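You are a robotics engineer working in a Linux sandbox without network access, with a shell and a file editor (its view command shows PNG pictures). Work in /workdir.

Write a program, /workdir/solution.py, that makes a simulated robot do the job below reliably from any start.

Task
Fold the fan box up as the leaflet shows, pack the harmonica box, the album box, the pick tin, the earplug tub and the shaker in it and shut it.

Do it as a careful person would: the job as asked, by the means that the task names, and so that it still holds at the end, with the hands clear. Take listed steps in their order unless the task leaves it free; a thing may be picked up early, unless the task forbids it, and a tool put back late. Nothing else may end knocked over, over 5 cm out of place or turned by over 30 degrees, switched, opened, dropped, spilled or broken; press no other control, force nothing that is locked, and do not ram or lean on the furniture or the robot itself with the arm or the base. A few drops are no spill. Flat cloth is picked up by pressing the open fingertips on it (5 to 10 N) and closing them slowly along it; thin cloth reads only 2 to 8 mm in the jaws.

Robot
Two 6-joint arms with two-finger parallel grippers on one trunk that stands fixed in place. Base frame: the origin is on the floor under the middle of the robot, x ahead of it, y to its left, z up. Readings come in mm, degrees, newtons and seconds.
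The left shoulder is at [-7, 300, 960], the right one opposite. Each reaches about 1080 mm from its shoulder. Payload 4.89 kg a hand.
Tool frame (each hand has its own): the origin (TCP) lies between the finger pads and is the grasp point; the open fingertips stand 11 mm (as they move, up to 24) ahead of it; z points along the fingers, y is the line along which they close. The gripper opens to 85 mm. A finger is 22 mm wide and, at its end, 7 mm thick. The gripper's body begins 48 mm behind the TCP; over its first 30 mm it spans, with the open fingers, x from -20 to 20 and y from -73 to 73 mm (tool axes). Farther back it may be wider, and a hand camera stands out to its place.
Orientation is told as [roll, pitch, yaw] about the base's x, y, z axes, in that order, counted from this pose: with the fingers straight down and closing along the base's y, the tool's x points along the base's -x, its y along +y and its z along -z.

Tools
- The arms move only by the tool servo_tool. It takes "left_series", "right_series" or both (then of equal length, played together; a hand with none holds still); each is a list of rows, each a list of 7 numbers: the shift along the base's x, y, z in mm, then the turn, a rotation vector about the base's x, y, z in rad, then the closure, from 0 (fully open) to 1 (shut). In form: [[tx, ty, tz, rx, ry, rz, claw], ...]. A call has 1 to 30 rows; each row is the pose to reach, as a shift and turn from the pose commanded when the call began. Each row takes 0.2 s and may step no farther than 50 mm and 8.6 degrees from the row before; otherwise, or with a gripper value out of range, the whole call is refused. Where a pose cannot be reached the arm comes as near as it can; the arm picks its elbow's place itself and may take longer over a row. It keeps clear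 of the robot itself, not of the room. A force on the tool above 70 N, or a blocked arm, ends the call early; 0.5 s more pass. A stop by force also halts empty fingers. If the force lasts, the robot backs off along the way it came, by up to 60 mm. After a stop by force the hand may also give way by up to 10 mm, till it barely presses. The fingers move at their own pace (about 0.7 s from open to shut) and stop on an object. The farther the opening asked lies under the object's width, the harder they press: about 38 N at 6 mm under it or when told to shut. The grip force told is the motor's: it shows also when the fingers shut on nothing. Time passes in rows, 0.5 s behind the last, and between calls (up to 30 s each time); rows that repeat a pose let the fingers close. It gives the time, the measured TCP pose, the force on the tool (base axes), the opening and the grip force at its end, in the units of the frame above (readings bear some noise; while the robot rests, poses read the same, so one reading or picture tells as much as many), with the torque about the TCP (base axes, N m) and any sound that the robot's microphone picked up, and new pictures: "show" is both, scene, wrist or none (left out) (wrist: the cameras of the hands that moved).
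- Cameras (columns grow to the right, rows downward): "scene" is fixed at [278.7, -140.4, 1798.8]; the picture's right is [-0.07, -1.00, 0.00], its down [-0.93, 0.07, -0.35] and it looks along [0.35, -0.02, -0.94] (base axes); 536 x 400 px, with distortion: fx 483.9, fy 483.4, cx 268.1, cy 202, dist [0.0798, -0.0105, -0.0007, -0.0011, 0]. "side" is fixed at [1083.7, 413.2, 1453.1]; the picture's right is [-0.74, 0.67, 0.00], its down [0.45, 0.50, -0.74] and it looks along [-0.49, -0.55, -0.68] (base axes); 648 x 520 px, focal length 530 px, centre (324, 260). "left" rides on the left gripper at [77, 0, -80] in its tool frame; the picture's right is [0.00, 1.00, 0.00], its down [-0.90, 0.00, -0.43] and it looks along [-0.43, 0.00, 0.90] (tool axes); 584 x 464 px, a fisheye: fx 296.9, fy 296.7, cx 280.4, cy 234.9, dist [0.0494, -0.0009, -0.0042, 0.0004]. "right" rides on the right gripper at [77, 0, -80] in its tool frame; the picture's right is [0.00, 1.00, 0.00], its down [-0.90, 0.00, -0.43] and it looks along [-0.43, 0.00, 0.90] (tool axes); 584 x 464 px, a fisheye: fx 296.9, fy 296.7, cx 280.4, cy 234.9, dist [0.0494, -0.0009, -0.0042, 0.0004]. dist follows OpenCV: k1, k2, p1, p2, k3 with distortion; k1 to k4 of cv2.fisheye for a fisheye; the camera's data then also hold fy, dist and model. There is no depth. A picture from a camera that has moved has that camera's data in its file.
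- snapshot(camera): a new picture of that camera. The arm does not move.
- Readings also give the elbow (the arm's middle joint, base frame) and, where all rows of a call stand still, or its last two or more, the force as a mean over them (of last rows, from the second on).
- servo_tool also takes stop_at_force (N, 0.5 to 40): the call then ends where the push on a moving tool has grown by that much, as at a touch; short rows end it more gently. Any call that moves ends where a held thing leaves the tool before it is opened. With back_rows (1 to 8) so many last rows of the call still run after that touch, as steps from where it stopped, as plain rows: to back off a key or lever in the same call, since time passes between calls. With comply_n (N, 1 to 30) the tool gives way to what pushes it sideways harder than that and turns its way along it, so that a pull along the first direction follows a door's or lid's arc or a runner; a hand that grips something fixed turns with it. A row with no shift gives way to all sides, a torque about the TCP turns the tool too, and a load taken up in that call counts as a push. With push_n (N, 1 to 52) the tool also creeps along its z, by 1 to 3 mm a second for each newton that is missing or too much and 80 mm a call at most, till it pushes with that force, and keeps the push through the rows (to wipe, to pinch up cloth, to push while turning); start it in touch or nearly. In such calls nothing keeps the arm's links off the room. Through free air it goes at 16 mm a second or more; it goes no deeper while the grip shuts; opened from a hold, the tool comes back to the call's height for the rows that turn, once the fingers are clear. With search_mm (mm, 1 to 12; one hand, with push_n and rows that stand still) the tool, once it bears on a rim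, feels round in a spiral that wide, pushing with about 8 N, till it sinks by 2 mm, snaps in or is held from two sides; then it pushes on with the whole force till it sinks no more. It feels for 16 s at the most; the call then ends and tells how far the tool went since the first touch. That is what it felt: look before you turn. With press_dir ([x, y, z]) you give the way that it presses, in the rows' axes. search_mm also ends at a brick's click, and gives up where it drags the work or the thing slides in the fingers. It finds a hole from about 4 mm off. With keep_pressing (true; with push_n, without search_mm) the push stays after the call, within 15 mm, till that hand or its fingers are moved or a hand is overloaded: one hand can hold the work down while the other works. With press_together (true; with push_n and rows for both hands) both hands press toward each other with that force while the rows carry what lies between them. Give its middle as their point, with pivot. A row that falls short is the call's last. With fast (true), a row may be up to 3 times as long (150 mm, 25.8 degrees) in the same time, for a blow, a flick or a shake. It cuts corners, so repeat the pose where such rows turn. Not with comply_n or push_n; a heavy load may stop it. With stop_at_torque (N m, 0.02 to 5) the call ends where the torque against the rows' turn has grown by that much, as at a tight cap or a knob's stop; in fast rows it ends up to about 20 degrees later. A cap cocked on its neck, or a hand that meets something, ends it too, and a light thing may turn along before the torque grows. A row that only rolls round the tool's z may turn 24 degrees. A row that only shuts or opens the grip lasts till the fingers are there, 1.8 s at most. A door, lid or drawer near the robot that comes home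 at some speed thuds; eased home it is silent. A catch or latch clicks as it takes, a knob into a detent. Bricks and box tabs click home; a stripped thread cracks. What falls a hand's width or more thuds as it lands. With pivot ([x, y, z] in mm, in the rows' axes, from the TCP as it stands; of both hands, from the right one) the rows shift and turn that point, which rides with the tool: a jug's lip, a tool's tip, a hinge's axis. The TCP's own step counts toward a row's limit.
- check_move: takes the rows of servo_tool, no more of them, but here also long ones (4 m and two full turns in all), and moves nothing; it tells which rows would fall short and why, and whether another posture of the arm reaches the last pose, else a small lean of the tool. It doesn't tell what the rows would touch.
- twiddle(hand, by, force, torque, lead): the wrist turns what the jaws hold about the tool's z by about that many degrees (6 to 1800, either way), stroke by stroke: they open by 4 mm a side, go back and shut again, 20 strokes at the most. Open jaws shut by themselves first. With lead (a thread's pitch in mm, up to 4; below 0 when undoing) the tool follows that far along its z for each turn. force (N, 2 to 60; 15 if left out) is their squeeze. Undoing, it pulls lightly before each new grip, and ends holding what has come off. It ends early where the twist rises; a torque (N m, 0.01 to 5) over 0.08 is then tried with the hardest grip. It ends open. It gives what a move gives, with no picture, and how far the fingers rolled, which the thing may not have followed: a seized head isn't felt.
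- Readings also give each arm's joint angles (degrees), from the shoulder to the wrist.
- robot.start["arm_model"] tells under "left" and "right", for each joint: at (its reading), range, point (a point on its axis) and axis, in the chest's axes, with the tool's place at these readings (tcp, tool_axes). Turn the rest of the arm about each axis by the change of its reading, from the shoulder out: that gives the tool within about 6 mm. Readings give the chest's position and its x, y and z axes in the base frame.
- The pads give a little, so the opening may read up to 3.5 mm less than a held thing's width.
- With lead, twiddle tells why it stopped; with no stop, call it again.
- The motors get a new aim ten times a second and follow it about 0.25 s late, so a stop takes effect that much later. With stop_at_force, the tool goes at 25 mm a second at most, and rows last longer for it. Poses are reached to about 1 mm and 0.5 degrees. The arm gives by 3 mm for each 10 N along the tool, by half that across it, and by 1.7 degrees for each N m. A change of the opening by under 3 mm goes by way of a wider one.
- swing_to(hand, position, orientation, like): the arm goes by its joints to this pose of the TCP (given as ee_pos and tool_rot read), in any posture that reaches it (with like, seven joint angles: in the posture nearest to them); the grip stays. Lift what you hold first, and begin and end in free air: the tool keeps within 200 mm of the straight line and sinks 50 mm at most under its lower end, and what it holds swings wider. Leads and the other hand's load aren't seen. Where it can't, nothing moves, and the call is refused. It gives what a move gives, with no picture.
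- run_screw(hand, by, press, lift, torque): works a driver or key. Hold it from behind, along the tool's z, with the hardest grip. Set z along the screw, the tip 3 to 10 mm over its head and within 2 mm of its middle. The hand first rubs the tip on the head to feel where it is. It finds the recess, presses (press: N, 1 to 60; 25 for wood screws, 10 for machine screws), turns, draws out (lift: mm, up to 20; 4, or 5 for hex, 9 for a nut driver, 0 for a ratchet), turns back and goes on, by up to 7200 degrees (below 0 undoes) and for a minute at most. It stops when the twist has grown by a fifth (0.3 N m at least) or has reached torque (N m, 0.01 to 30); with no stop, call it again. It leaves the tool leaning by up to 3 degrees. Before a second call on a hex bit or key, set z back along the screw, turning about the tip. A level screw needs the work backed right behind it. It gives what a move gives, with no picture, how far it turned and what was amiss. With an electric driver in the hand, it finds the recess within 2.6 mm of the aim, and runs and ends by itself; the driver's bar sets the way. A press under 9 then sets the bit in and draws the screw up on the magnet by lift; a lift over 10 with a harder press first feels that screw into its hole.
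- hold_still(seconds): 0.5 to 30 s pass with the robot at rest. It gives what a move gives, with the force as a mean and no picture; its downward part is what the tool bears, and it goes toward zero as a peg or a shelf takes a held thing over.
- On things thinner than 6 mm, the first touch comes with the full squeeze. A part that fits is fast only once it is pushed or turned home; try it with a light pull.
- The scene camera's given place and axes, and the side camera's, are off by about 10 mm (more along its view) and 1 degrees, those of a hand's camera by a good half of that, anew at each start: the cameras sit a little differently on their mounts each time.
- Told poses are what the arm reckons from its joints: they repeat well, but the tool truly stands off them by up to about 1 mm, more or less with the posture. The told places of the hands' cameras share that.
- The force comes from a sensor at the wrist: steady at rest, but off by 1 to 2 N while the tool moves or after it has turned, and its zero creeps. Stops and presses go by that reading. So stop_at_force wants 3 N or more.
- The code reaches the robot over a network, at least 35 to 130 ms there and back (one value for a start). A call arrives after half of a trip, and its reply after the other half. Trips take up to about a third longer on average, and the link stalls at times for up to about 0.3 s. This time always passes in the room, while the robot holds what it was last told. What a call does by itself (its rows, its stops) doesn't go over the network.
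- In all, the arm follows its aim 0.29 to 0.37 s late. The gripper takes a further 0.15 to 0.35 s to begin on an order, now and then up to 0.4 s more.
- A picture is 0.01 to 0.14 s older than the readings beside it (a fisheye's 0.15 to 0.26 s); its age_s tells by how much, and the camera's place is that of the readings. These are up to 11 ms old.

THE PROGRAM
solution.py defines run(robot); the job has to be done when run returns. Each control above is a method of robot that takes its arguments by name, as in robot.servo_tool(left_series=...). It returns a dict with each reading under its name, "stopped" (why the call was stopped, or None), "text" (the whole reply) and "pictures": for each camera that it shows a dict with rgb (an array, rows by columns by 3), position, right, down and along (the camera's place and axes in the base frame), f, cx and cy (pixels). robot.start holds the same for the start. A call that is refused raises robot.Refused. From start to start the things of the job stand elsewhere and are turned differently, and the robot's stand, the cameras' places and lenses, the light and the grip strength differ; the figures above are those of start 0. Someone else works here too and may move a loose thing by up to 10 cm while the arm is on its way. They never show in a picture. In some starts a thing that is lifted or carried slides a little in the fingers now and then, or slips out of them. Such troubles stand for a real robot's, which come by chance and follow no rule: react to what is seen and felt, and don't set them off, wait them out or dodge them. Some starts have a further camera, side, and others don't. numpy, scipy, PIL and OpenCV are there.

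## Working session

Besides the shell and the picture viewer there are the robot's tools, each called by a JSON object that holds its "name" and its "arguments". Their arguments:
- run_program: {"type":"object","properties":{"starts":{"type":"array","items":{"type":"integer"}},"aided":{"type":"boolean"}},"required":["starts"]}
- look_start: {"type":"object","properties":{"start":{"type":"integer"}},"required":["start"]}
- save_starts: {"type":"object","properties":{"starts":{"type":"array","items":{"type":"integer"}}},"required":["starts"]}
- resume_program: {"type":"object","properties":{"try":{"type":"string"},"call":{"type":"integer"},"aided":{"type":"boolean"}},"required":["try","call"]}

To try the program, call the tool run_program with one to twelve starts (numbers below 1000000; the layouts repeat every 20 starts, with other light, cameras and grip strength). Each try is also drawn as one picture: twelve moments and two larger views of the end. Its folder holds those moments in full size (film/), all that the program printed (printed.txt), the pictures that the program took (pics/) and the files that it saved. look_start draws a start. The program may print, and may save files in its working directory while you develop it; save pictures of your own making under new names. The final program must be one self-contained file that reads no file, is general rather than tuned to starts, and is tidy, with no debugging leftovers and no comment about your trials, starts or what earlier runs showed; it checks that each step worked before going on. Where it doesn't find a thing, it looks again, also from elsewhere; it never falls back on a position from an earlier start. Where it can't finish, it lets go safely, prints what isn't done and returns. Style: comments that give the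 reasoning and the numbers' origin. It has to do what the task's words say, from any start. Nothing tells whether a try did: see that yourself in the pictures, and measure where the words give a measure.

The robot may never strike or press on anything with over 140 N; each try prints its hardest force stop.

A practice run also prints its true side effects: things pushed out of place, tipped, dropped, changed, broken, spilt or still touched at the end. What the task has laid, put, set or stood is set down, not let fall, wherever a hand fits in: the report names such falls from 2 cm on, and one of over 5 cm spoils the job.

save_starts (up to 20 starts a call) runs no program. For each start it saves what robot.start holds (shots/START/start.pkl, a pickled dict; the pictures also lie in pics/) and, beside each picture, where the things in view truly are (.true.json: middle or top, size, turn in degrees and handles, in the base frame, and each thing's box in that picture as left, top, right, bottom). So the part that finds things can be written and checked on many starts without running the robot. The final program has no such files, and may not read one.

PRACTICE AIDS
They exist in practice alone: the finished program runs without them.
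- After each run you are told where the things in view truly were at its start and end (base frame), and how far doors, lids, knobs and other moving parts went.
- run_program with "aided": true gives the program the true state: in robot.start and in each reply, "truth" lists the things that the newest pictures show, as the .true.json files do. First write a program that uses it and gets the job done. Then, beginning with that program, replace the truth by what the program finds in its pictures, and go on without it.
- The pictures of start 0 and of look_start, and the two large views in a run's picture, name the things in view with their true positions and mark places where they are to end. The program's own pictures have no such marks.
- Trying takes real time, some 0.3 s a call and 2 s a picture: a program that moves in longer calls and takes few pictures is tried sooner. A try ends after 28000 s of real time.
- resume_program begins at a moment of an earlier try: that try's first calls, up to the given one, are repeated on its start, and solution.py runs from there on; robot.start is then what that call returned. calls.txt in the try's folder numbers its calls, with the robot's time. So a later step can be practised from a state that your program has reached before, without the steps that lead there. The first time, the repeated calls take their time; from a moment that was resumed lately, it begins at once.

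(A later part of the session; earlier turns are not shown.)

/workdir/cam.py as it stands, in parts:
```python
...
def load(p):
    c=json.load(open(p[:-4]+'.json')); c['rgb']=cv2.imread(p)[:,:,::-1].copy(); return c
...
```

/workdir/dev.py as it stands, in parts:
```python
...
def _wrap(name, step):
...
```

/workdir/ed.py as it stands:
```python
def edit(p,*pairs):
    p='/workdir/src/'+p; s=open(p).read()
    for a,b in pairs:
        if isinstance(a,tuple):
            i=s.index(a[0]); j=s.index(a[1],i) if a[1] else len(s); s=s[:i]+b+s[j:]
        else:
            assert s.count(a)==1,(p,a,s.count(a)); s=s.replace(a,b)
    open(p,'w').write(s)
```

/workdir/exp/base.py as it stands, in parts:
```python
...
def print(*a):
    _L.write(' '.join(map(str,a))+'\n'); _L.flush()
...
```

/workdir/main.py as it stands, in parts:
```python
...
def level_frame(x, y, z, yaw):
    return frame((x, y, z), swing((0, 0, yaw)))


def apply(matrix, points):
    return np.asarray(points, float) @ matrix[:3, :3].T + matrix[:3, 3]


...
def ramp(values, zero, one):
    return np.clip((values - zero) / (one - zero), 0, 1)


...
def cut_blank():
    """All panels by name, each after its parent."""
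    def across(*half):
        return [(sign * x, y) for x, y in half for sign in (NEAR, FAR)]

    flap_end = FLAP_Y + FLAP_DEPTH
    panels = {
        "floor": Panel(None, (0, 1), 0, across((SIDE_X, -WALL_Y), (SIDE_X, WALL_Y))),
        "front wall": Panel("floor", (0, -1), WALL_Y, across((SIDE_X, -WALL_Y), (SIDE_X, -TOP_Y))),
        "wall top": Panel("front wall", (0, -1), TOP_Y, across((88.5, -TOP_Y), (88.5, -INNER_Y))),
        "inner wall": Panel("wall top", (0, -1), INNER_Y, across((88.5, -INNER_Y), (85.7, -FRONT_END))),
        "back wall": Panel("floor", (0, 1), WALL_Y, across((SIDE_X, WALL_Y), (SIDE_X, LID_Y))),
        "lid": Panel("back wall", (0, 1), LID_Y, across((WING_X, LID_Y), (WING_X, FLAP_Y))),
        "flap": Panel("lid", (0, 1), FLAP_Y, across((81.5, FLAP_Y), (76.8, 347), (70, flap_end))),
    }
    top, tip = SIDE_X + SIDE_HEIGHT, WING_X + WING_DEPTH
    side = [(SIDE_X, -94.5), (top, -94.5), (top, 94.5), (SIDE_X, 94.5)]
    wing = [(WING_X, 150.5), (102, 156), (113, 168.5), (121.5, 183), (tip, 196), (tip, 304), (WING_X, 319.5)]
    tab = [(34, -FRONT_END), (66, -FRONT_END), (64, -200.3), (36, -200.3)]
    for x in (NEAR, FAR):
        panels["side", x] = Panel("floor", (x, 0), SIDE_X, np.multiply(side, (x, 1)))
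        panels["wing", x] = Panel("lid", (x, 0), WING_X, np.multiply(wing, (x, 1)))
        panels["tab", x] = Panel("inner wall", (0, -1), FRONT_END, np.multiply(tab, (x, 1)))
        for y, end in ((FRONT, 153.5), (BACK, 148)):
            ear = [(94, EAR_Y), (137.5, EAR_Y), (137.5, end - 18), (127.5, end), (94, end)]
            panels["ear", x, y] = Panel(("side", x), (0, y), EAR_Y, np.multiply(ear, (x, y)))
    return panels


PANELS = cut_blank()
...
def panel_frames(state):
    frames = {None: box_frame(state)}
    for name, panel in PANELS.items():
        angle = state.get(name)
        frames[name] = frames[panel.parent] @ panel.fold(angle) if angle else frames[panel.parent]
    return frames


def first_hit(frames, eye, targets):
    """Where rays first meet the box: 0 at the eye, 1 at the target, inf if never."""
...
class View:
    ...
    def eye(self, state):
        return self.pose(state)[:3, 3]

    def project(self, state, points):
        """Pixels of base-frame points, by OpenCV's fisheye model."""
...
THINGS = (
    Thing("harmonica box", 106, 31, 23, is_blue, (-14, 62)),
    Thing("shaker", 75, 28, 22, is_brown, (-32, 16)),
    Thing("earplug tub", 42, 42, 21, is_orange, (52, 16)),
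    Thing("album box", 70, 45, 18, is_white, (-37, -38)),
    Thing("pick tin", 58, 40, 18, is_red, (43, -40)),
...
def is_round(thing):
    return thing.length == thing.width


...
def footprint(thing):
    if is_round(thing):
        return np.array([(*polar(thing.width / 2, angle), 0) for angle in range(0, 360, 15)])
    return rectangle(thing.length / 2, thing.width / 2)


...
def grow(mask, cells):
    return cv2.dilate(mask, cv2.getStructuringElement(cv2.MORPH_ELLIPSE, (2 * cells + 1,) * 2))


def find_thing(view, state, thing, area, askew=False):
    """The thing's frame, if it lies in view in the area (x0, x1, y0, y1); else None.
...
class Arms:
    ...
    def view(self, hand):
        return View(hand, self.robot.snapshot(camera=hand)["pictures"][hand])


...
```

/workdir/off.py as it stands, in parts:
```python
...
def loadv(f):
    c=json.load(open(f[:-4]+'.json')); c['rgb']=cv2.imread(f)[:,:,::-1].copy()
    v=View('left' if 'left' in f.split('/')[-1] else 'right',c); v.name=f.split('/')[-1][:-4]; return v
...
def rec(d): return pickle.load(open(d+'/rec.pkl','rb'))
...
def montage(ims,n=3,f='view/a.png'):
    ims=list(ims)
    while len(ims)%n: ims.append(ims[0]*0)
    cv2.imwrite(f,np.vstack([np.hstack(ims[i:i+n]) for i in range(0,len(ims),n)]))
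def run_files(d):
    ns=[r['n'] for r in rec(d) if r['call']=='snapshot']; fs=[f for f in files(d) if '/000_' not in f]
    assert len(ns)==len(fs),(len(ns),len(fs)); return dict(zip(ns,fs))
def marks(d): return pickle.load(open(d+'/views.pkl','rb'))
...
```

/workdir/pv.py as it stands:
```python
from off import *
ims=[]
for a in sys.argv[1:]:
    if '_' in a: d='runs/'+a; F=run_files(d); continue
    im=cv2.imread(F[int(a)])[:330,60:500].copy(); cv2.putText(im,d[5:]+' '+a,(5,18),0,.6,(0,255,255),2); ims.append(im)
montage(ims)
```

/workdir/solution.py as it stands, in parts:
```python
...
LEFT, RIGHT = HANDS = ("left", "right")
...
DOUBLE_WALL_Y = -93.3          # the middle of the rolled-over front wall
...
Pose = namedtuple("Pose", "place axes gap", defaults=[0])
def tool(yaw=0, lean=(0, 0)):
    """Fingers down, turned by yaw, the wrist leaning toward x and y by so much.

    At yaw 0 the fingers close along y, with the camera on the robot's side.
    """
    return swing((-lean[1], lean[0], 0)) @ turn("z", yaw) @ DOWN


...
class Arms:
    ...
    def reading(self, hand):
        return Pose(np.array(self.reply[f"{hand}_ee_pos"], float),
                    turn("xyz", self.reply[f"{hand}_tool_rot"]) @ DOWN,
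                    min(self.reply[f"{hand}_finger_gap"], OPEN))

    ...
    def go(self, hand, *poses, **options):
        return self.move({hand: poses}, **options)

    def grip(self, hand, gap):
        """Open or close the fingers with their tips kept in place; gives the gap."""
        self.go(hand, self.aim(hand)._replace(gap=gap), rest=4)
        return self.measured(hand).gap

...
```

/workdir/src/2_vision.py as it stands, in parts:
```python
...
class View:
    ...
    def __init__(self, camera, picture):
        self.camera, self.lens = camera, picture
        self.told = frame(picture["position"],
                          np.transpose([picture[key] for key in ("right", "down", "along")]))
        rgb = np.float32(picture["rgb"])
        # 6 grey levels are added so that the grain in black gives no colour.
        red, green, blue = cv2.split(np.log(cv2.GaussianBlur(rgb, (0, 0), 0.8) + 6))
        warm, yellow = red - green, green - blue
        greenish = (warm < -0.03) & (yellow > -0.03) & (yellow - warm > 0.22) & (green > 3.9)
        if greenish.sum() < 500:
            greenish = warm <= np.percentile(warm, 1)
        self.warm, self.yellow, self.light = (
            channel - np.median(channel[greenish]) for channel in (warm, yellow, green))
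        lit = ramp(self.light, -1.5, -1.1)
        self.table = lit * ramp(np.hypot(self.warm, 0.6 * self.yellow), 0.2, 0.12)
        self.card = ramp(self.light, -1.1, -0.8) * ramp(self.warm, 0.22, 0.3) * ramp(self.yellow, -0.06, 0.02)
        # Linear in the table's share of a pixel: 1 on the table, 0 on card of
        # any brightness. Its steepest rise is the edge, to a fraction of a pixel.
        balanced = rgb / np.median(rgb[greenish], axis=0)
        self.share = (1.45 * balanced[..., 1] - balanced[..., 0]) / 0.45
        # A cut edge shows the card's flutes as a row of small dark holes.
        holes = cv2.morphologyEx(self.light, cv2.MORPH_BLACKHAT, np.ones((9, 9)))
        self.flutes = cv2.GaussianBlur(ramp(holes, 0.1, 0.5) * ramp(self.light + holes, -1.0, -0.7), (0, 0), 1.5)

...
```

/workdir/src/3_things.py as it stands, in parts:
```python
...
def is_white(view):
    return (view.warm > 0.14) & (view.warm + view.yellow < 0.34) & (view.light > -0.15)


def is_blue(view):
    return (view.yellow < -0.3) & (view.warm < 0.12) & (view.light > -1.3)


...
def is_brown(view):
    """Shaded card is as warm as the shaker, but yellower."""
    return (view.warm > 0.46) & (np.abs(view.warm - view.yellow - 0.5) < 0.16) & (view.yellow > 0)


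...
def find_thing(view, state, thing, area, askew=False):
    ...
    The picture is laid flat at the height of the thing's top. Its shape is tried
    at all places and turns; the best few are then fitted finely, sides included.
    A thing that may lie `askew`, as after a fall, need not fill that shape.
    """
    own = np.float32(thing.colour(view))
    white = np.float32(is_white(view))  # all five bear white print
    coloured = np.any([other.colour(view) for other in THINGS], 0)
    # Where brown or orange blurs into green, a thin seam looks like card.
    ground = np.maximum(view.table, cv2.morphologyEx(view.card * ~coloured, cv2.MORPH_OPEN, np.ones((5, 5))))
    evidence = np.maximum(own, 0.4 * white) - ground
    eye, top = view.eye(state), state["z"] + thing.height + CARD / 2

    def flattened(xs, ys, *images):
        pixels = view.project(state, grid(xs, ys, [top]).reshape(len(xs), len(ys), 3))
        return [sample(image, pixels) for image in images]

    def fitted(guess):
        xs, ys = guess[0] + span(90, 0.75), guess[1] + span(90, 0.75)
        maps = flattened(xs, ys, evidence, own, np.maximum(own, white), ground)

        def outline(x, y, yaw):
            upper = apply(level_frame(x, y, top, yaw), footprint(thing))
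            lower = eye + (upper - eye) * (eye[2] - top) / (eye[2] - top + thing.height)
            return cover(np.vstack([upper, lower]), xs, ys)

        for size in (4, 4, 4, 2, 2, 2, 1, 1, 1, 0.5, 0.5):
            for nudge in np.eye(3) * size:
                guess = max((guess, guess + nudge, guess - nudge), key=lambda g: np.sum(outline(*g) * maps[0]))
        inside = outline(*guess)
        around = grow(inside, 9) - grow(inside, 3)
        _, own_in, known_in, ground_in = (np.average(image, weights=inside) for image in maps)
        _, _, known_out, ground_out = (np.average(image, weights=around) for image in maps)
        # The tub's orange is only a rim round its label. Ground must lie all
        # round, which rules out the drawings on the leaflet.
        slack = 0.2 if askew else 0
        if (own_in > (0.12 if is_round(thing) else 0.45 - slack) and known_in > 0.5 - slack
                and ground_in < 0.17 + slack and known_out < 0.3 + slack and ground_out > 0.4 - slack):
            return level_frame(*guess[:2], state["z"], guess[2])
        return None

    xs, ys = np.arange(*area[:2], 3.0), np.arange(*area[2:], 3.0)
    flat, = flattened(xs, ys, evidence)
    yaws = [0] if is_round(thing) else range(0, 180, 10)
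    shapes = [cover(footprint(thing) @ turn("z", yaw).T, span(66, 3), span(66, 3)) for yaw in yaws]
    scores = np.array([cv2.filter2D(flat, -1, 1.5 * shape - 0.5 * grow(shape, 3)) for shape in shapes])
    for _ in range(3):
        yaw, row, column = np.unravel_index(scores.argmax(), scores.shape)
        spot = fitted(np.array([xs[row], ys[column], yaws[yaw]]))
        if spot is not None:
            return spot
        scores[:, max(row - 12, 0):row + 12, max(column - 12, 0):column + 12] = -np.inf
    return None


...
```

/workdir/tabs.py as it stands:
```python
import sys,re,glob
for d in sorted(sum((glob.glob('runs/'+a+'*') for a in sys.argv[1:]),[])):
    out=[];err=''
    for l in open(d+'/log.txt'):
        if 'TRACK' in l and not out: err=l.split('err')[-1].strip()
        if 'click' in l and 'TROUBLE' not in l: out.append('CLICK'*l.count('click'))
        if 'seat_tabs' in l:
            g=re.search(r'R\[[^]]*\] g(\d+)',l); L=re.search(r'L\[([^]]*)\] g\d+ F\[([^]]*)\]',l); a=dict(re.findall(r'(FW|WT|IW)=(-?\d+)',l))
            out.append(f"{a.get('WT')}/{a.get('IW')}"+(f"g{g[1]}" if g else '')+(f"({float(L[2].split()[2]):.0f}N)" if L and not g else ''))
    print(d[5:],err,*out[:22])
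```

View /workdir/view/a.png

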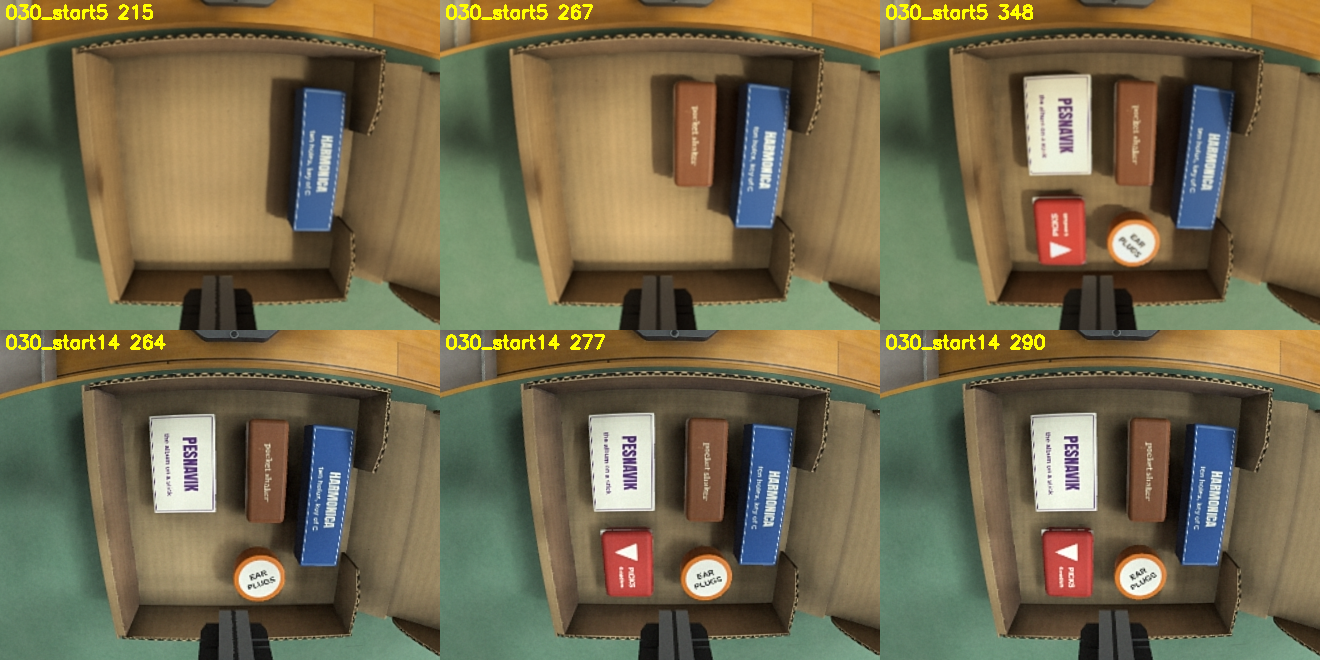

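```bash
cd /workdir; cat > ds.py <<'E'
from off import *
import main
def dataset(*runs):
    out=[]
    for d in sorted(sum((glob.glob('runs/'+a+'*') for a in runs),[])):
        F=run_files(d); V,_=marks(d); R={r['n']:r for r in rec(d)}; done=set()
        for e in V:
            if e[0]=='things' and e[1] not in done:
                done.add(e[1]); T={t['name']:t for t in R[e[1]].get('truth') or []}
                out.append(dict(d=d[5:],n=e[1],f=F[e[1]],st=e[2],edge=e[3],end=e[4] if len(e)>4 else -700,T={t:T[t.name] for t in THINGS if t.name in T}))
    return out
def masks(v,e):
    st=e['st']; H,W=v.warm.shape; M={}; allm=np.zeros((H,W),np.uint8)
    def poly(P):
        m=np.zeros((H,W),np.uint8); cv2.fillConvexPoly(m,cv2.convexHull(np.int32(np.clip(v.project(st,P),-2000,2000))),1); return m
    for t,x in e['T'].items():
        f=level_frame(*x['centre'][:2],x['centre'][2]+t.height/2,x['yaw']); up=apply(f,footprint(t))
        M[t.name]=poly(apply(f,footprint(t)*.88)); allm|=grow(poly(np.vstack([up,up-(0,0,t.height)])),7)
    fr=panel_frames(st); c=np.zeros((H,W),np.uint8)
    for n in ('floor',('side',1),('side',-1),'inner wall'): c|=poly(apply(fr[n],PANELS[n].rim-6*PANELS[n].normals))
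    M['card']=c&~allm
    for m in M.values(): m[265:]=0
    return M
if __name__=='__main__':
    D=dataset('027','028','029','030'); print(len(D)); ims={}
    col={'har':(255,80,0),'sha':(0,0,0),'ear':(0,140,255),'alb':(200,0,200),'pic':(0,0,255),'car':(0,170,0)}
    for e in D:
        if e['n']<190: continue
        v=loadv(e['f']); im=ims.setdefault(e['d'],np.full((300,300,3),255,np.uint8))
        for k,m in list(masks(v,e).items())[::-1]:
            i=np.flatnonzero(m); 
            if len(i)<50: continue
            i=np.random.choice(i,1500 if k=='card' else 250)
            x=np.clip(v.warm.ravel()[i]*150+80,0,299).astype(int); y=np.clip(120-v.yellow.ravel()[i]*150,0,299).astype(int); im[y,x]=col[k[:3]]
    for k,im in ims.items():
        im[120]=im[:,80]=128; im[45,::3]=im[195,::3]=im[::3,155]=im[::3,230]=128; cv2.putText(im,k,(3,12),0,.45,(0,0,0))
    montage(ims.values(),6)
E
python3 ds.py
```

```text
320
```

View /workdir/view/a.png

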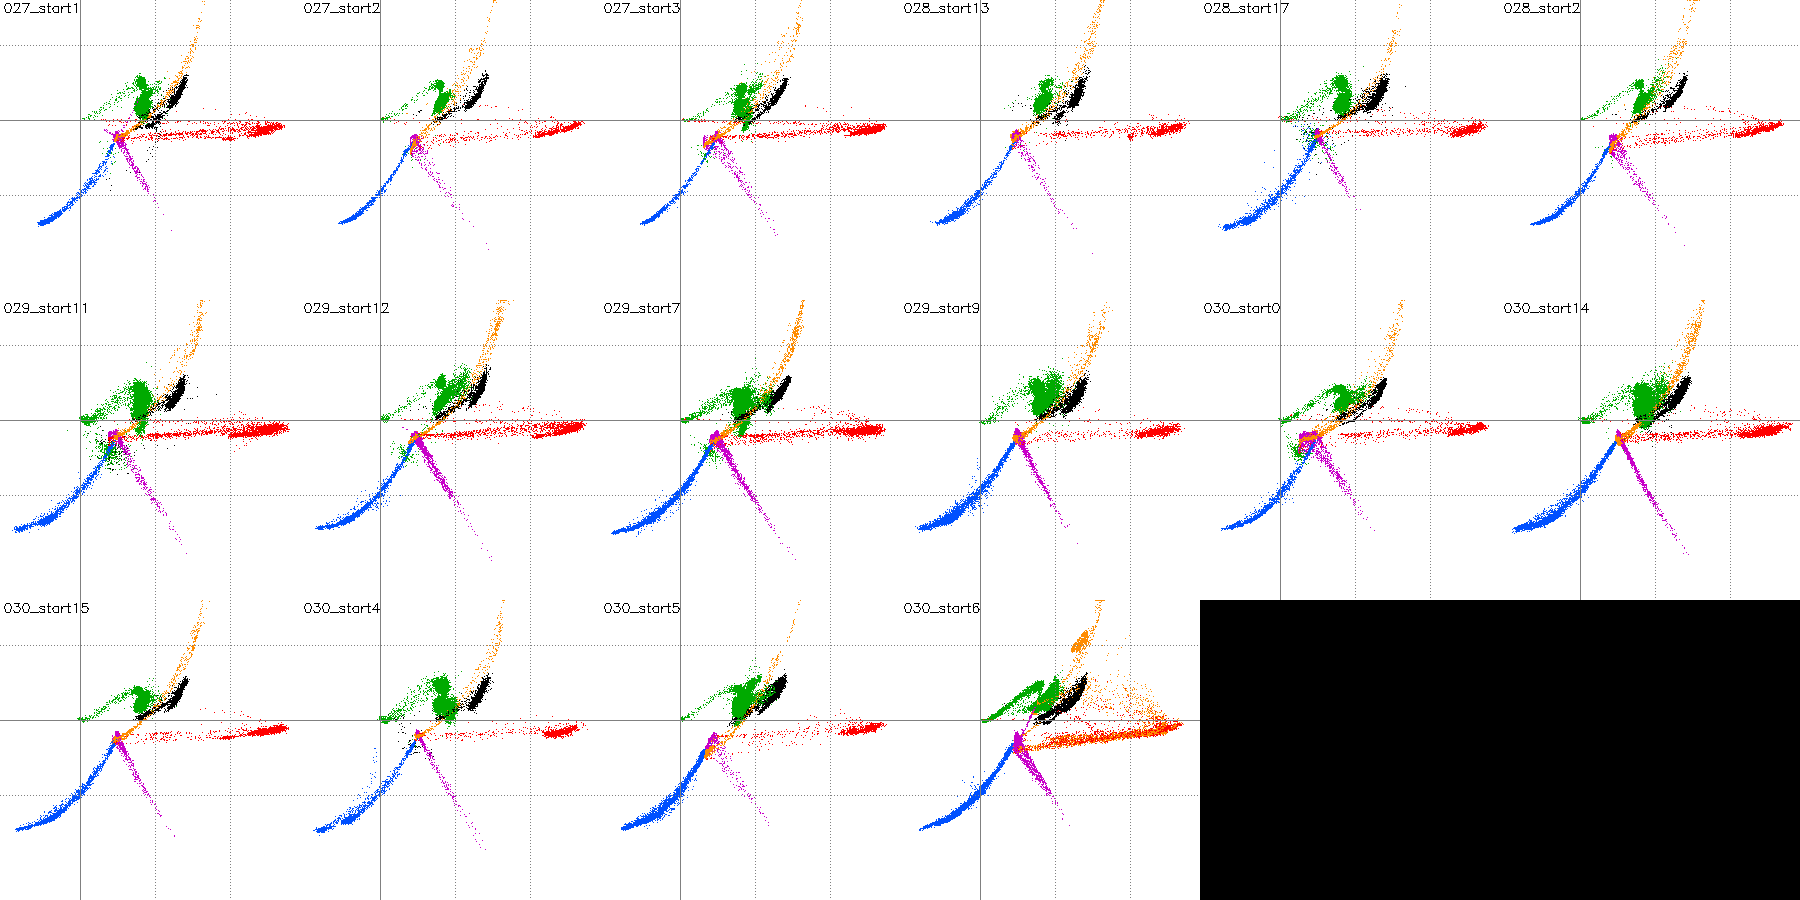

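```bash
cd /workdir && nproc && cat > ev.py <<'E'
from ds import *
from multiprocessing import Pool
cv2.setNumThreads(1)
def one(e):
    v=loadv(e['f']); st=e['st']; y=v.eye(st)[1]; area=e['edge'],e['edge']+325,max(y-420,e['end']),y+420; out=[]
    for t in THINGS:
        x=e['T'].get(t); vis=False
        if x:
            f=level_frame(*x['centre'][:2],x['centre'][2]+t.height/2,x['yaw']); P=apply(f,footprint(t)); p=v.project(st,P)
            vis=p[:,0].min()>60 and p[:,0].max()<520 and p[:,1].min()>3 and p[:,1].max()<270 and (first_hit(panel_frames(st),v.eye(st),P)>1).mean()>.9
        s=find_thing(v,st,t,area); how='n'
        if s is None: s=find_thing(v,st,t,area,True); how='a'
        if s is None: out.append((e['d'],e['n'],t.name[:3],vis,'-',0,0)); continue
        c=x or e['L'].get(t)
        err=np.linalg.norm(s[:2,3]-c['centre'][:2]) if c else 999
        ya=0 if is_round(t) or not c else abs((np.degrees(np.arctan2(s[1,0],s[0,0]))-c['yaw']+90)%180-90)
        out.append((e['d'],e['n'],t.name[:3],vis,how,round(float(err),1),round(float(ya))))
    return out
if __name__=='__main__':
    D=dataset(*sys.argv[1:])
    for e in D:
        same=sorted((o for o in D if o['d']==e['d']),key=lambda o:(o['n']>e['n'])*-1000-abs(o['n']-e['n'])); e['L']={}
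        for o in same: e['L'].update(o['T'])
    t0=time.time(); O=sum(Pool(4).map(one,D),[]); print(len(D),'views',round(time.time()-t0),'s')
    for k in ('har','sha','ear','alb','pic'):
        V=[o for o in O if o[2]==k and o[3]]; N=[o for o in O if o[2]==k and not o[3]]
        E=[o[5] for o in V if o[4]!='-']; Y=[o[6] for o in V if o[4]!='-']
        print(k,'vis',len(V),'miss',sum(o[4]=='-' for o in V),'askew',sum(o[4]=='a' for o in V),'err',np.percentile(E,[50,90,97]),'yaw',np.percentile(Y,[50,97]),'>7:',sum(e>7 for e in E),'| not vis: >25 n',sum(o[4]=='n' and o[5]>25 for o in N),'a',sum(o[4]=='a' and o[5]>25 for o in N))
        B=[o for o in V if o[4]!='n' or o[5]>7]+[o for o in N if o[5]>25 and o[4]=='n']
        print('   ',*[f"{o[0].replace('_start','/')}:{o[1]}{o[4]}{o[5]:.0f}" for o in B[::max(1,len(B)//12)]])
    pickle.dump(O,open('/tmp/O.pkl','wb'))
E
OMP_NUM_THREADS=1 python3 ev.py 027 028 029 030
cat > t9.py <<'E'
from ds import *
D=dataset('027','028','029','030'); ims={}
for e in D:
    if e['n']<190: continue
    v=loadv(e['f']); im=ims.setdefault(e['d'],np.full((240,240,3),255,np.uint8)); M=masks(v,e)
    for k,c in (('card',(0,170,0)),('shaker',(0,0,0))):
        i=np.flatnonzero(M.get(k,0))
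        if len(i)<50: continue
        i=np.random.choice(i,1500 if k=='card' else 250)
        x=np.clip((v.warm-.5*v.yellow).ravel()[i]*300,0,239).astype(int); y=np.clip(60-v.light.ravel()[i]*80,0,239).astype(int); im[y,x]=c
for k,im in ims.items():
    im[60]=128; im[140,::3]=im[::3,120]=im[::3,150]=im[::3,180]=128; cv2.putText(im,k,(3,232),0,.45,(0,0,0))
montage(ims.values(),6)
E
python3 t9.py
```

```text
2
320 views 158 s
har vis 175 miss 0 askew 3 err [ 1.5  2.5 14.9] yaw [0.  2.8] >7: 10 | not vis: >25 n 0 a 1
    028/2:248a2 030/14:279a1 030/5:215n13 030/5:228n13 030/5:241n13 030/5:254n13 030/5:267n15 030/5:281a0 030/5:294n15 030/5:309n15 030/5:322n15 030/5:335n15 030/5:348n15
sha vis 149 miss 0 askew 26 err [  1.9   3.4 111.7] yaw [1.  6.6] >7: 10 | not vis: >25 n 0 a 0
    029/12:258a2 029/12:298a3 029/7:281a2 029/7:299a2 029/7:319a2 029/7:332a3 029/9:280a3 029/9:298a3 030/14:264a1 030/14:279n148 030/14:296n142 030/4:261a2 030/5:281a11 030/5:309a4 030/5:335a3 030/6:264n89
ear vis 148 miss 10 askew 1 err [1.4 2.4 2.7] yaw [0. 0.] >7: 0 | not vis: >25 n 0 a 14
    030/0:128a1 030/6:297-0 030/6:299-0 030/6:301-0 030/6:303-0 030/6:305-0 030/6:307-0 030/6:311-0 030/6:313-0 030/6:315-0 030/6:317-0
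alb vis 114 miss 3 askew 2 err [1.2 2.1 2.8] yaw [0. 1.] >7: 0 | not vis: >25 n 4 a 14
    030/0:5a1 030/0:128-0 030/0:206-0 030/0:219-0 030/0:282a1 027/1:236n29 029/12:274n341 030/6:309n26 030/6:319n26
pic vis 111 miss 0 askew 0 err [1.7 4.  9.7] yaw [0. 2.] >7: 6 | not vis: >25 n 2 a 2
    030/6:301n10 030/6:305n13 030/6:307n10 030/6:311n10 030/6:315n13 030/6:317n10 030/6:309n31 030/6:319n30
```

View /workdir/view/a.png

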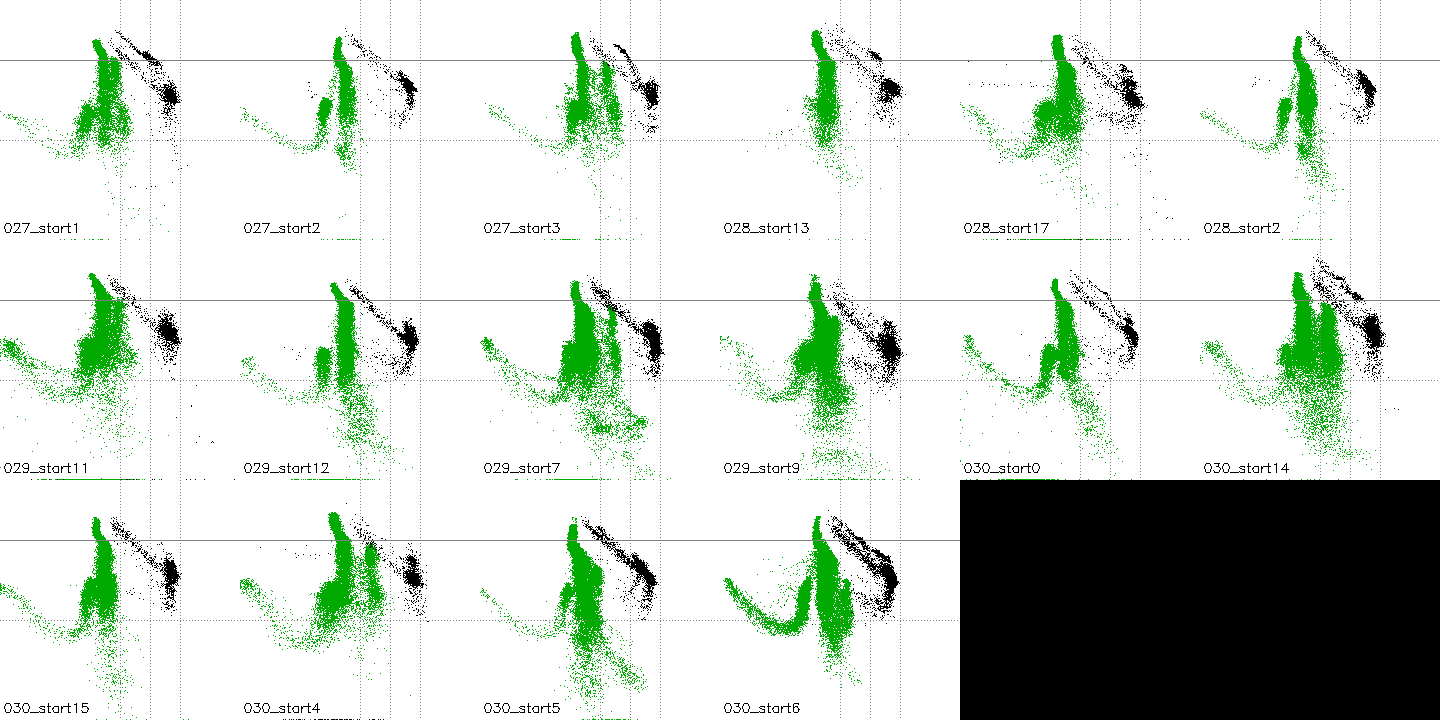

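```bash
cd /workdir && cat > fp.py <<'E'
from ds import *
O=pickle.load(open('/tmp/O.pkl','rb')); D={(e['d'],e['n']):e for e in dataset(*sys.argv[1:])}; ims=[]
B=[o for o in O if o[5]>35]; B=B[::max(1,len(B)//14)]+[o for o in O if o[5]>35 and o[4]=='n']+[o for o in O if o[3] and o[4]=='-' and o[0]!='030_start6']
for o in list(dict.fromkeys(B))[:24]:
    e=D[o[0],o[1]]; v=loadv(e['f']); st=e['st']; y=v.eye(st)[1]; t=[t for t in THINGS if t.name[:3]==o[2]][0]; im=v.lens['rgb'][:,:,::-1].copy()
    s=find_thing(v,st,t,(e['edge'],e['edge']+325,max(y-420,e['end']),y+420),o[4]!='n')
    if s is not None: cv2.polylines(im,[cv2.convexHull(np.int32(v.project(st,apply(s,footprint(t))+(0,0,t.height))))],True,(255,0,255),2)
    cv2.putText(im,f'{o[0]} {o[1]} {o[2]} {o[4]}',(5,450),0,.9,(0,255,255),2); ims.append(cv2.resize(im,None,fx=.45,fy=.45,interpolation=cv2.INTER_AREA))
print(len(ims)); montage(ims,6)
E
python3 fp.py 027 028 029 030
```

```text
24
```

View /workdir/view/a.png

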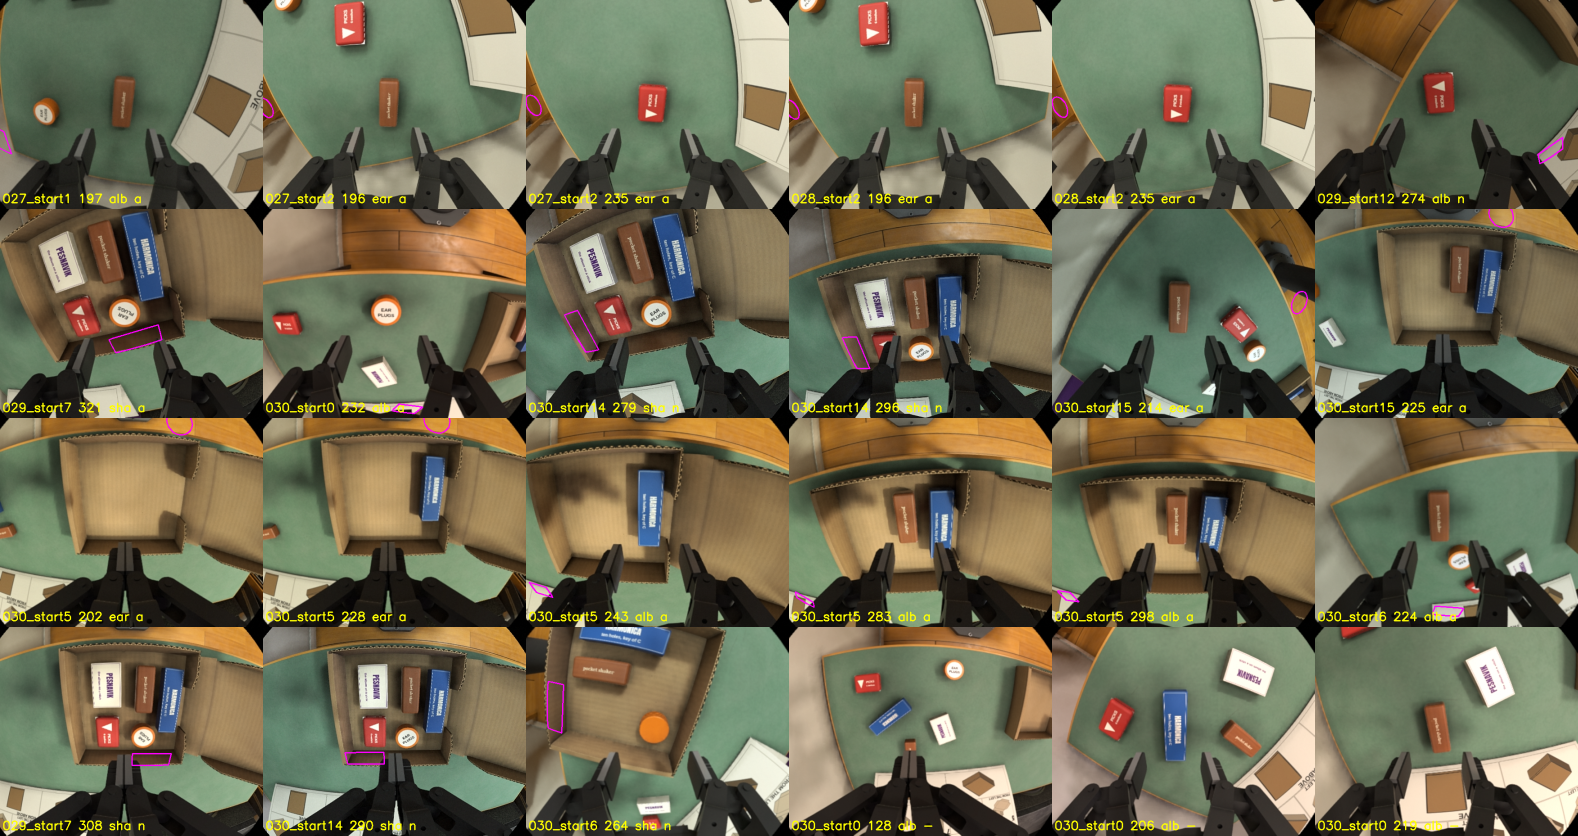

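```bash
cd /workdir && python3 - <<'E'
from ed import edit
edit('2_vision.py',
('''        lit = ramp(self.light, -1.5, -1.1)
''','''        self.glare = rgb.min(2) > 210  # overexposed white has lost the picture's cast
        lit = ramp(self.light, -1.5, -1.1) * ~self.glare
'''))
edit('3_things.py',
('''    return (view.warm > 0.14) & (view.warm + view.yellow < 0.34) & (view.light > -0.15)''',
 '''    return (view.warm > 0.14) & (view.warm + view.yellow < 0.34) & (view.light > -0.15) | view.glare'''),
('''    return (view.yellow < -0.3) & (view.warm < 0.12) & (view.light > -1.3)''',
 '''    return (view.warm + view.yellow < 0.1 * view.light - 0.2) & (view.warm < 0.12) & (view.yellow < -0.25)'''),
('''    """Shaded card is as warm as the shaker, but yellower."""
    return (view.warm > 0.46) & (np.abs(view.warm - view.yellow - 0.5) < 0.16) & (view.yellow > 0)''',
 '''    """The shaker's hue is 0.52 to 0.6; that of card nears it the darker the card is."""
    hue = view.warm - view.yellow / 2
    return (hue > 0.43 - 0.08 * view.light) & (hue < 0.75) & (np.abs(view.yellow - 0.18) < 0.18) & (view.light > -1.2)'''),
('''    ground = np.maximum(view.table, cv2.morphologyEx(view.card * ~coloured, cv2.MORPH_OPEN, np.ones((5, 5))))''',
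 '''    card = np.float32((view.warm > 0.26) & (view.yellow > -0.02) & ~coloured)
    ground = np.maximum(view.table, cv2.morphologyEx(card, cv2.MORPH_OPEN, np.ones((5, 5))))'''),
('''        if spot is not None:
            return spot''','''        # A fit that has run to the area's border lies on the room's floor or the leaflet.
        if spot is not None and np.all((spot[:2, 3] - area[::2] > 12) & (area[1::2] - spot[:2, 3] > 12)):
            return spot'''))
E
./build dev.py; OMP_NUM_THREADS=1 python3 ev.py 027 028 029 030
```

```text
320 views 146 s
har vis 175 miss 0 askew 0 err [1.5 2.2 2.6] yaw [0. 1.] >7: 0 | not vis: >25 n 0 a 1
   
sha vis 149 miss 0 askew 11 err [1.3 2.7 3.4] yaw [1. 2.] >7: 0 | not vis: >25 n 0 a 0
    028/17:217a3 029/11:262a1 029/9:234a2 030/15:240a1 030/5:35a0 030/5:128a0 030/6:299a1 030/6:301a2 030/6:307a1 030/6:311a1 030/6:317a2
ear vis 148 miss 10 askew 1 err [1.5 2.3 2.5] yaw [0. 0.] >7: 0 | not vis: >25 n 0 a 0
    030/5:335a1 030/6:297-0 030/6:299-0 030/6:301-0 030/6:303-0 030/6:305-0 030/6:307-0 030/6:311-0 030/6:313-0 030/6:315-0 030/6:317-0
alb vis 114 miss 0 askew 0 err [1.2 2.3 3. ] yaw [0. 1.] >7: 0 | not vis: >25 n 0 a 0
   
pic vis 111 miss 0 askew 0 err [1.5 3.5 9.8] yaw [0. 2.] >7: 6 | not vis: >25 n 2 a 2
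    030/6:301n10 030/6:305n13 030/6:307n10 030/6:311n10 030/6:315n13 030/6:317n10 030/6:309n31 030/6:319n32
```

```bash
cd /workdir && cat > t10.py <<'E'
from ds import *
import main,inspect
src=inspect.getsource(find_thing).replace("        slack =","        M.append([own_in,known_in,ground_in,known_out,ground_out])\n        slack ="); M=[]; exec(src)
O=pickle.load(open('/tmp/O.pkl','rb')); D={(e['d'],e['n']):e for e in dataset('027','028','029','030')}; ims=[]
for o in [o for o in O if o[3] and o[4]=='a']:
    e=D[o[0],o[1]]; v=loadv(e['f']); st=e['st']; y=v.eye(st)[1]; t=[t for t in THINGS if t.name[:3]==o[2]][0]; M.clear()
    s=find_thing(v,st,t,(e['edge'],e['edge']+325,max(y-420,e['end']),y+420),True); m=masks(v,e)[t.name]>0
    print(o[:3],*[f'{x:.2f}' for x in M[-1]],'| hue %.2f yel %.2f light %.2f'%(np.median((v.warm-v.yellow/2)[m]),np.median(v.yellow[m]),np.median(v.light[m])))
    c=np.int32(v.project(st,s[:3,3]+(0,0,20))); im=v.lens['rgb'][:,:,::-1].copy(); im2=im.copy(); im2[t.colour(v)]=(255,0,255)
    ims.append(np.vstack([cv2.getRectSubPix(i,(130,130),tuple(map(float,c))) for i in (im,im2)]))
montage(ims,12)
E
python3 t10.py
```

```text
('028_start17', 217, 'sha') 0.77 0.77 0.20 0.00 1.00 | hue 0.56 yel 0.11 light -0.32
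('029_start11', 262, 'sha') 0.77 0.78 0.19 0.00 1.00 | hue 0.55 yel 0.12 light -0.31
('029_start9', 234, 'sha') 0.73 0.73 0.23 0.00 1.00 | hue 0.54 yel 0.10 light -0.52
('030_start15', 240, 'sha') 0.78 0.78 0.20 0.00 1.00 | hue 0.57 yel 0.14 light -0.47
('030_start5', 35, 'sha') 0.60 0.64 0.19 0.00 1.00 | hue 0.53 yel 0.12 light -0.12
('030_start5', 128, 'sha') 0.57 0.61 0.21 0.00 1.00 | hue 0.53 yel 0.13 light -0.18
('030_start5', 335, 'ear') 0.19 0.70 0.17 0.00 1.00 | hue 0.30 yel -0.21 light 0.44
('030_start6', 299, 'sha') 0.74 0.74 0.22 0.00 1.00 | hue 0.55 yel 0.09 light -0.24
('030_start6', 301, 'sha') 0.78 0.78 0.19 0.00 1.00 | hue 0.56 yel 0.12 light -0.40
('030_start6', 307, 'sha') 0.71 0.71 0.25 0.00 0.99 | hue 0.53 yel 0.08 light -0.17
('030_start6', 311, 'sha') 0.78 0.78 0.18 0.00 1.00 | hue 0.56 yel 0.12 light -0.41
('030_start6', 317, 'sha') 0.72 0.72 0.25 0.00 0.96 | hue 0.53 yel 0.08 light -0.18
```

View /workdir/view/a.png

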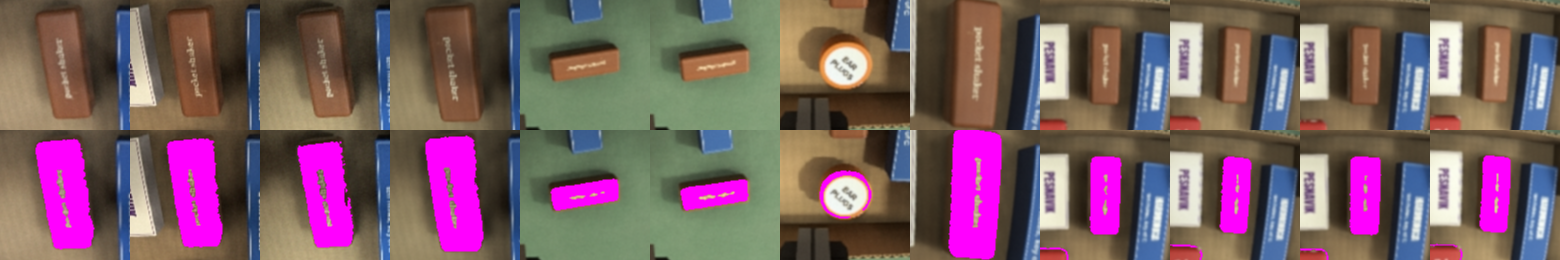

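```bash
cd /workdir && python3 - <<'E'
from ed import edit
edit('3_things.py',('ground_in < 0.17 + slack','ground_in < 0.3 + slack'))
E
cat > mkres <<'E'
#!/usr/bin/env python3
# mkres RUN_startN STEP [exp.py]: solution.py = main + dev + resume mark (+ experiment)
import sys,pickle,os
n,b=pickle.load(open(f'/workdir/runs/{sys.argv[1]}/views.pkl','rb'))[1][sys.argv[2]]
open('/tmp/res.py','w').write(f'\n_RESUME = ({sys.argv[2]!r}, {b!r})\n'); print('step starts at call',n)
os.system('cd /workdir; ./build dev.py /tmp/res.py '+' '.join(sys.argv[3:]))
E
chmod +x mkres; cat > exp/tabs1.py <<'E'
def seat_tabs(bench):
    def pinch(x, gap):
        return Pose((x, DOUBLE_WALL_Y, 24), tool(), gap)
    def press(y, height):
        return Pose((-70, y, height), tool(-90, (-25, 0)))
    arms = bench.arms
    for height in (38, 36, 35):
        arms.go(LEFT, press(-92, 55), step=5)
        arms.grip(RIGHT, 0)
        arms.go(LEFT, press(-92, height), step=3, rest=2)
        for gap in (4, 7.2, 10.4, 14):
            arms.grip(RIGHT, gap)
        if arms.clicks >= 2:
            break
def roll_front_wall(bench):
    bench.arms.aims = {h: bench.arms.reading(h) for h in HANDS}
    seat_tabs(bench)
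STEPS = [_wrap('x', roll_front_wall)]
E
./mkres 030_start8 roll_front_wall exp/tabs1.py
```

```text
step starts at call 95
```

{"name": "resume_program", "arguments": {"try": "030_start8", "call": 117, "aided": true}}

```text
start 8: the program ran to its end; ended at 287 s after 7 calls; force stops 0; side effects: fan box roll is still touched; fan box inner is still touched; picture: runs/031_start8/film.png
truly, at the start (base frame, mm): fan box middle [614.0, 41.0, 741.0], turned 14.0 degrees; harmonica box middle [640.0, -283.0, 751.0], turned 89.0 degrees; fan box inside top [614.0, 42.0, 743.0], turned 14.0 degrees; album box middle [715.0, -264.0, 749.0], turned -15.0 degrees; pick tin middle [541.0, -213.0, 749.0], turned -97.0 degrees; earplug tub middle [569.0, -369.0, 750.0], turned -158.0 degrees; shaker middle [664.0, -400.0, 751.0], turned 137.0 degrees; fan box back wall middle [584.0, 157.0, 741.0], turned to -0.0 degrees (shut 90.0, open 0.0); fan box right side middle [726.0, 70.0, 741.0], turned to 0.0 degrees (shut 90.0, open 0.0); fan box left side middle [502.0, 12.0, 741.0], turned to 0.0 degrees (shut 90.0, open 0.0); fan box front wall middle [645.0, -76.0, 741.0], turned to -0.0 degrees (shut 90.0, open 0.0); fan box right back ear middle [696.0, 186.0, 741.0], turned to 0.0 degrees (shut 90.0, open 0.0); fan box left back ear middle [472.0, 128.0, 741.0], turned to 0.0 degrees (shut 90.0, open 0.0); fan box wall top middle [651.0, -103.0, 741.0], turned to -0.0 degrees (shut 90.0, open 0.0); fan box right front ear middle [757.0, -49.0, 741.0], turned to -0.0 degrees (shut 90.0, open 0.0); fan box left front ear middle [533.0, -107.0, 741.0], turned to -0.0 degrees (shut 90.0, open 0.0)
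truly, at the end (base frame, mm): fan box middle [577.0, 67.0, 743.0], turned 1.0 degrees; harmonica box middle [640.0, -283.0, 751.0], turned 89.0 degrees; fan box inside top [577.0, 69.0, 744.0], turned 1.0 degrees; album box middle [715.0, -264.0, 749.0], turned -15.0 degrees; pick tin middle [541.0, -213.0, 749.0], turned -97.0 degrees; earplug tub middle [569.0, -369.0, 750.0], turned -158.0 degrees; shaker middle [664.0, -400.0, 751.0], turned 137.0 degrees; fan box right front ear middle [642.0, -25.0, 766.0], turned to 89.6 degrees (shut 90.0, open 0.0); fan box left front ear middle [517.0, -28.0, 766.0], turned to 89.6 degrees (shut 90.0, open 0.0); fan box wall top middle [579.0, -27.0, 790.0], turned to 81.5 degrees (shut 90.0, open 0.0); fan box inner wall middle [579.0, -23.0, 767.0], turned to 97.5 degrees (shut 90.0, open 0.0); fan box front wall middle [579.0, -30.0, 766.0], turned to 89.5 degrees (shut 90.0, open 0.0); fan box right side middle [669.0, 69.0, 767.0], turned to 88.8 degrees (shut 90.0, open 0.0); fan box left side middle [485.0, 65.0, 767.0], turned to 88.8 degrees (shut 90.0, open 0.0); fan box right back ear middle [640.0, 160.0, 768.0], turned to 93.1 degrees (shut 90.0, open 0.0); fan box left back ear middle [510.0, 158.0, 768.0], turned to 91.4 degrees (shut 90.0, open 0.0)
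truly, parts that move: fan box back wall turns from 90 (shut) to 0 (open) degrees: -0 at the start, -0 to 0.7 on the way, 0.4 at the end; fan box right side turns from 90 (shut) to 0 (open) degrees: 0 at the start, 0 to 153.2 on the way, 88.8 at the end; fan box left side turns from 90 (shut) to 0 (open) degrees: 0 at the start, 0 to 157.9 on the way, 88.8 at the end; fan box front wall turns from 90 (shut) to 0 (open) degrees: -0 at the start, -0.1 to 90.9 on the way, 89.5 at the end; fan box right back ear turns from 90 (shut) to 0 (open) degrees: 0 at the start, -53.3 to 166.2 on the way, 93.1 at the end; fan box left back ear turns from 90 (shut) to 0 (open) degrees: 0 at the start, -69.1 to 162.3 on the way, 91.4 at the end; fan box wall top turns from 90 (shut) to 0 (open) degrees: -0 at the start, -0 to 81.5 on the way, 81.5 at the end; fan box right front ear turns from 90 (shut) to 0 (open) degrees: -0 at the start, -53.3 to 163.4 on the way, 89.6 at the end
The fan box is folded, packed and shut.
```

```bash
cd /workdir && python3 tabs.py 031; python3 - <<'E'
from off import *
for r in rec(sorted(glob.glob('runs/031*'))[-1]): print(r['n'],r['right_finger_gap'],r['right_gripper_force'],r['left_contact_force'][2],end=' | ')
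E
```

```text
031_start8  44/124(-2N) 49/124g12 60/120(28N) 61/119g9 CLICKCLICK 81/100g10 81/98g11 82/98g14
0 13.2 4.9 -3.6 | 1 13.2 5.1 -2.4 | 2 11.5 14.7 -2.7 | 3 9.1 19.6 27.6 | 4 9.1 13.6 26.7 | 5 10.1 6.3 22.8 | 6 10.8 1.0 22.5 | 7 13.7 0.0 22.8 | 
```

```bash
cd /workdir && python3 - <<'E'
from off import *
for d in sorted(glob.glob('runs/02[789]*')+glob.glob('runs/030*')):
    R=rec(d); print(d[5:], max(r['right_gripper_force'] for r in R), [(r['right_finger_gap'],r['right_gripper_force']) for r in R if 112<r['n']<128 and r['right_gripper_force']>12][:6])
E
```

```text
Traceback (most recent call last):
  File "<stdin>", line 3, in <module>
  File "<stdin>", line 3, in <genexpr>
KeyError: 'right_gripper_force'
```

```bash
cd /workdir && python3 - <<'E'
from off import *
for d in sorted(glob.glob('runs/02[89]*')+glob.glob('runs/030*')):
    R=[r for r in rec(d) if 'right_gripper_force' in r]; print(d[5:], max(r['right_gripper_force'] for r in R), [(r['right_finger_gap'],r['right_gripper_force']) for r in R if 110<r['n']<128 and r['right_gripper_force']>15][:5])
E
```

```text
028_start12 37.4 [(0.0, 30.3), (0.0, 29.8), (9.5, 36.7), (9.5, 37.4), (9.5, 37.3)]
028_start13 30.4 [(0.0, 23.1), (0.0, 23.1), (0.0, 23.2), (0.0, 23.7), (0.0, 22.9)]
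028_start17 39.3 [(9.7, 30.0), (0.0, 29.2), (0.0, 27.9), (9.7, 38.8), (9.7, 38.1)]
028_start2 27.6 [(0.0, 21.7), (9.6, 27.6), (9.6, 26.7), (9.6, 26.5), (0.0, 19.1)]
029_start11 43.4 [(9.2, 42.3), (9.6, 42.7), (0.0, 34.5), (0.0, 34.4)]
029_start12 37.7 [(9.2, 32.2), (9.5, 30.7), (0.0, 26.6), (0.0, 27.1)]
029_start7 37.8 [(10.1, 15.2), (9.4, 35.9), (9.7, 37.0), (0.0, 29.7), (0.0, 29.4)]
029_start9 40.2 [(9.9, 15.9), (9.6, 39.0), (0.0, 32.5), (0.0, 32.3)]
030_start0 38.2 [(30.4, 20.5), (10.0, 15.1), (9.2, 37.6), (9.6, 34.5), (0.0, 30.4)]
030_start10 21.9 [(9.7, 21.7), (9.2, 19.7), (13.5, 18.9), (13.5, 21.7)]
030_start14 37.5 [(12.1, 15.9), (9.2, 35.5), (9.5, 33.7)]
030_start15 36.3 [(9.5, 33.3), (0.0, 28.6), (0.0, 28.7)]
030_start4 23.4 [(9.2, 22.8), (10.8, 16.6), (9.6, 22.9), (0.0, 18.5)]
030_start5 38.7 [(9.2, 37.5), (14.5, 16.1), (12.4, 37.4), (9.7, 38.0), (0.0, 30.7)]
030_start6 24.3 [(9.2, 24.3), (9.7, 23.7), (0.0, 19.2)]
030_start8 22.3 [(9.1, 21.6), (9.1, 19.8), (12.7, 22.0), (12.7, 22.3)]
```

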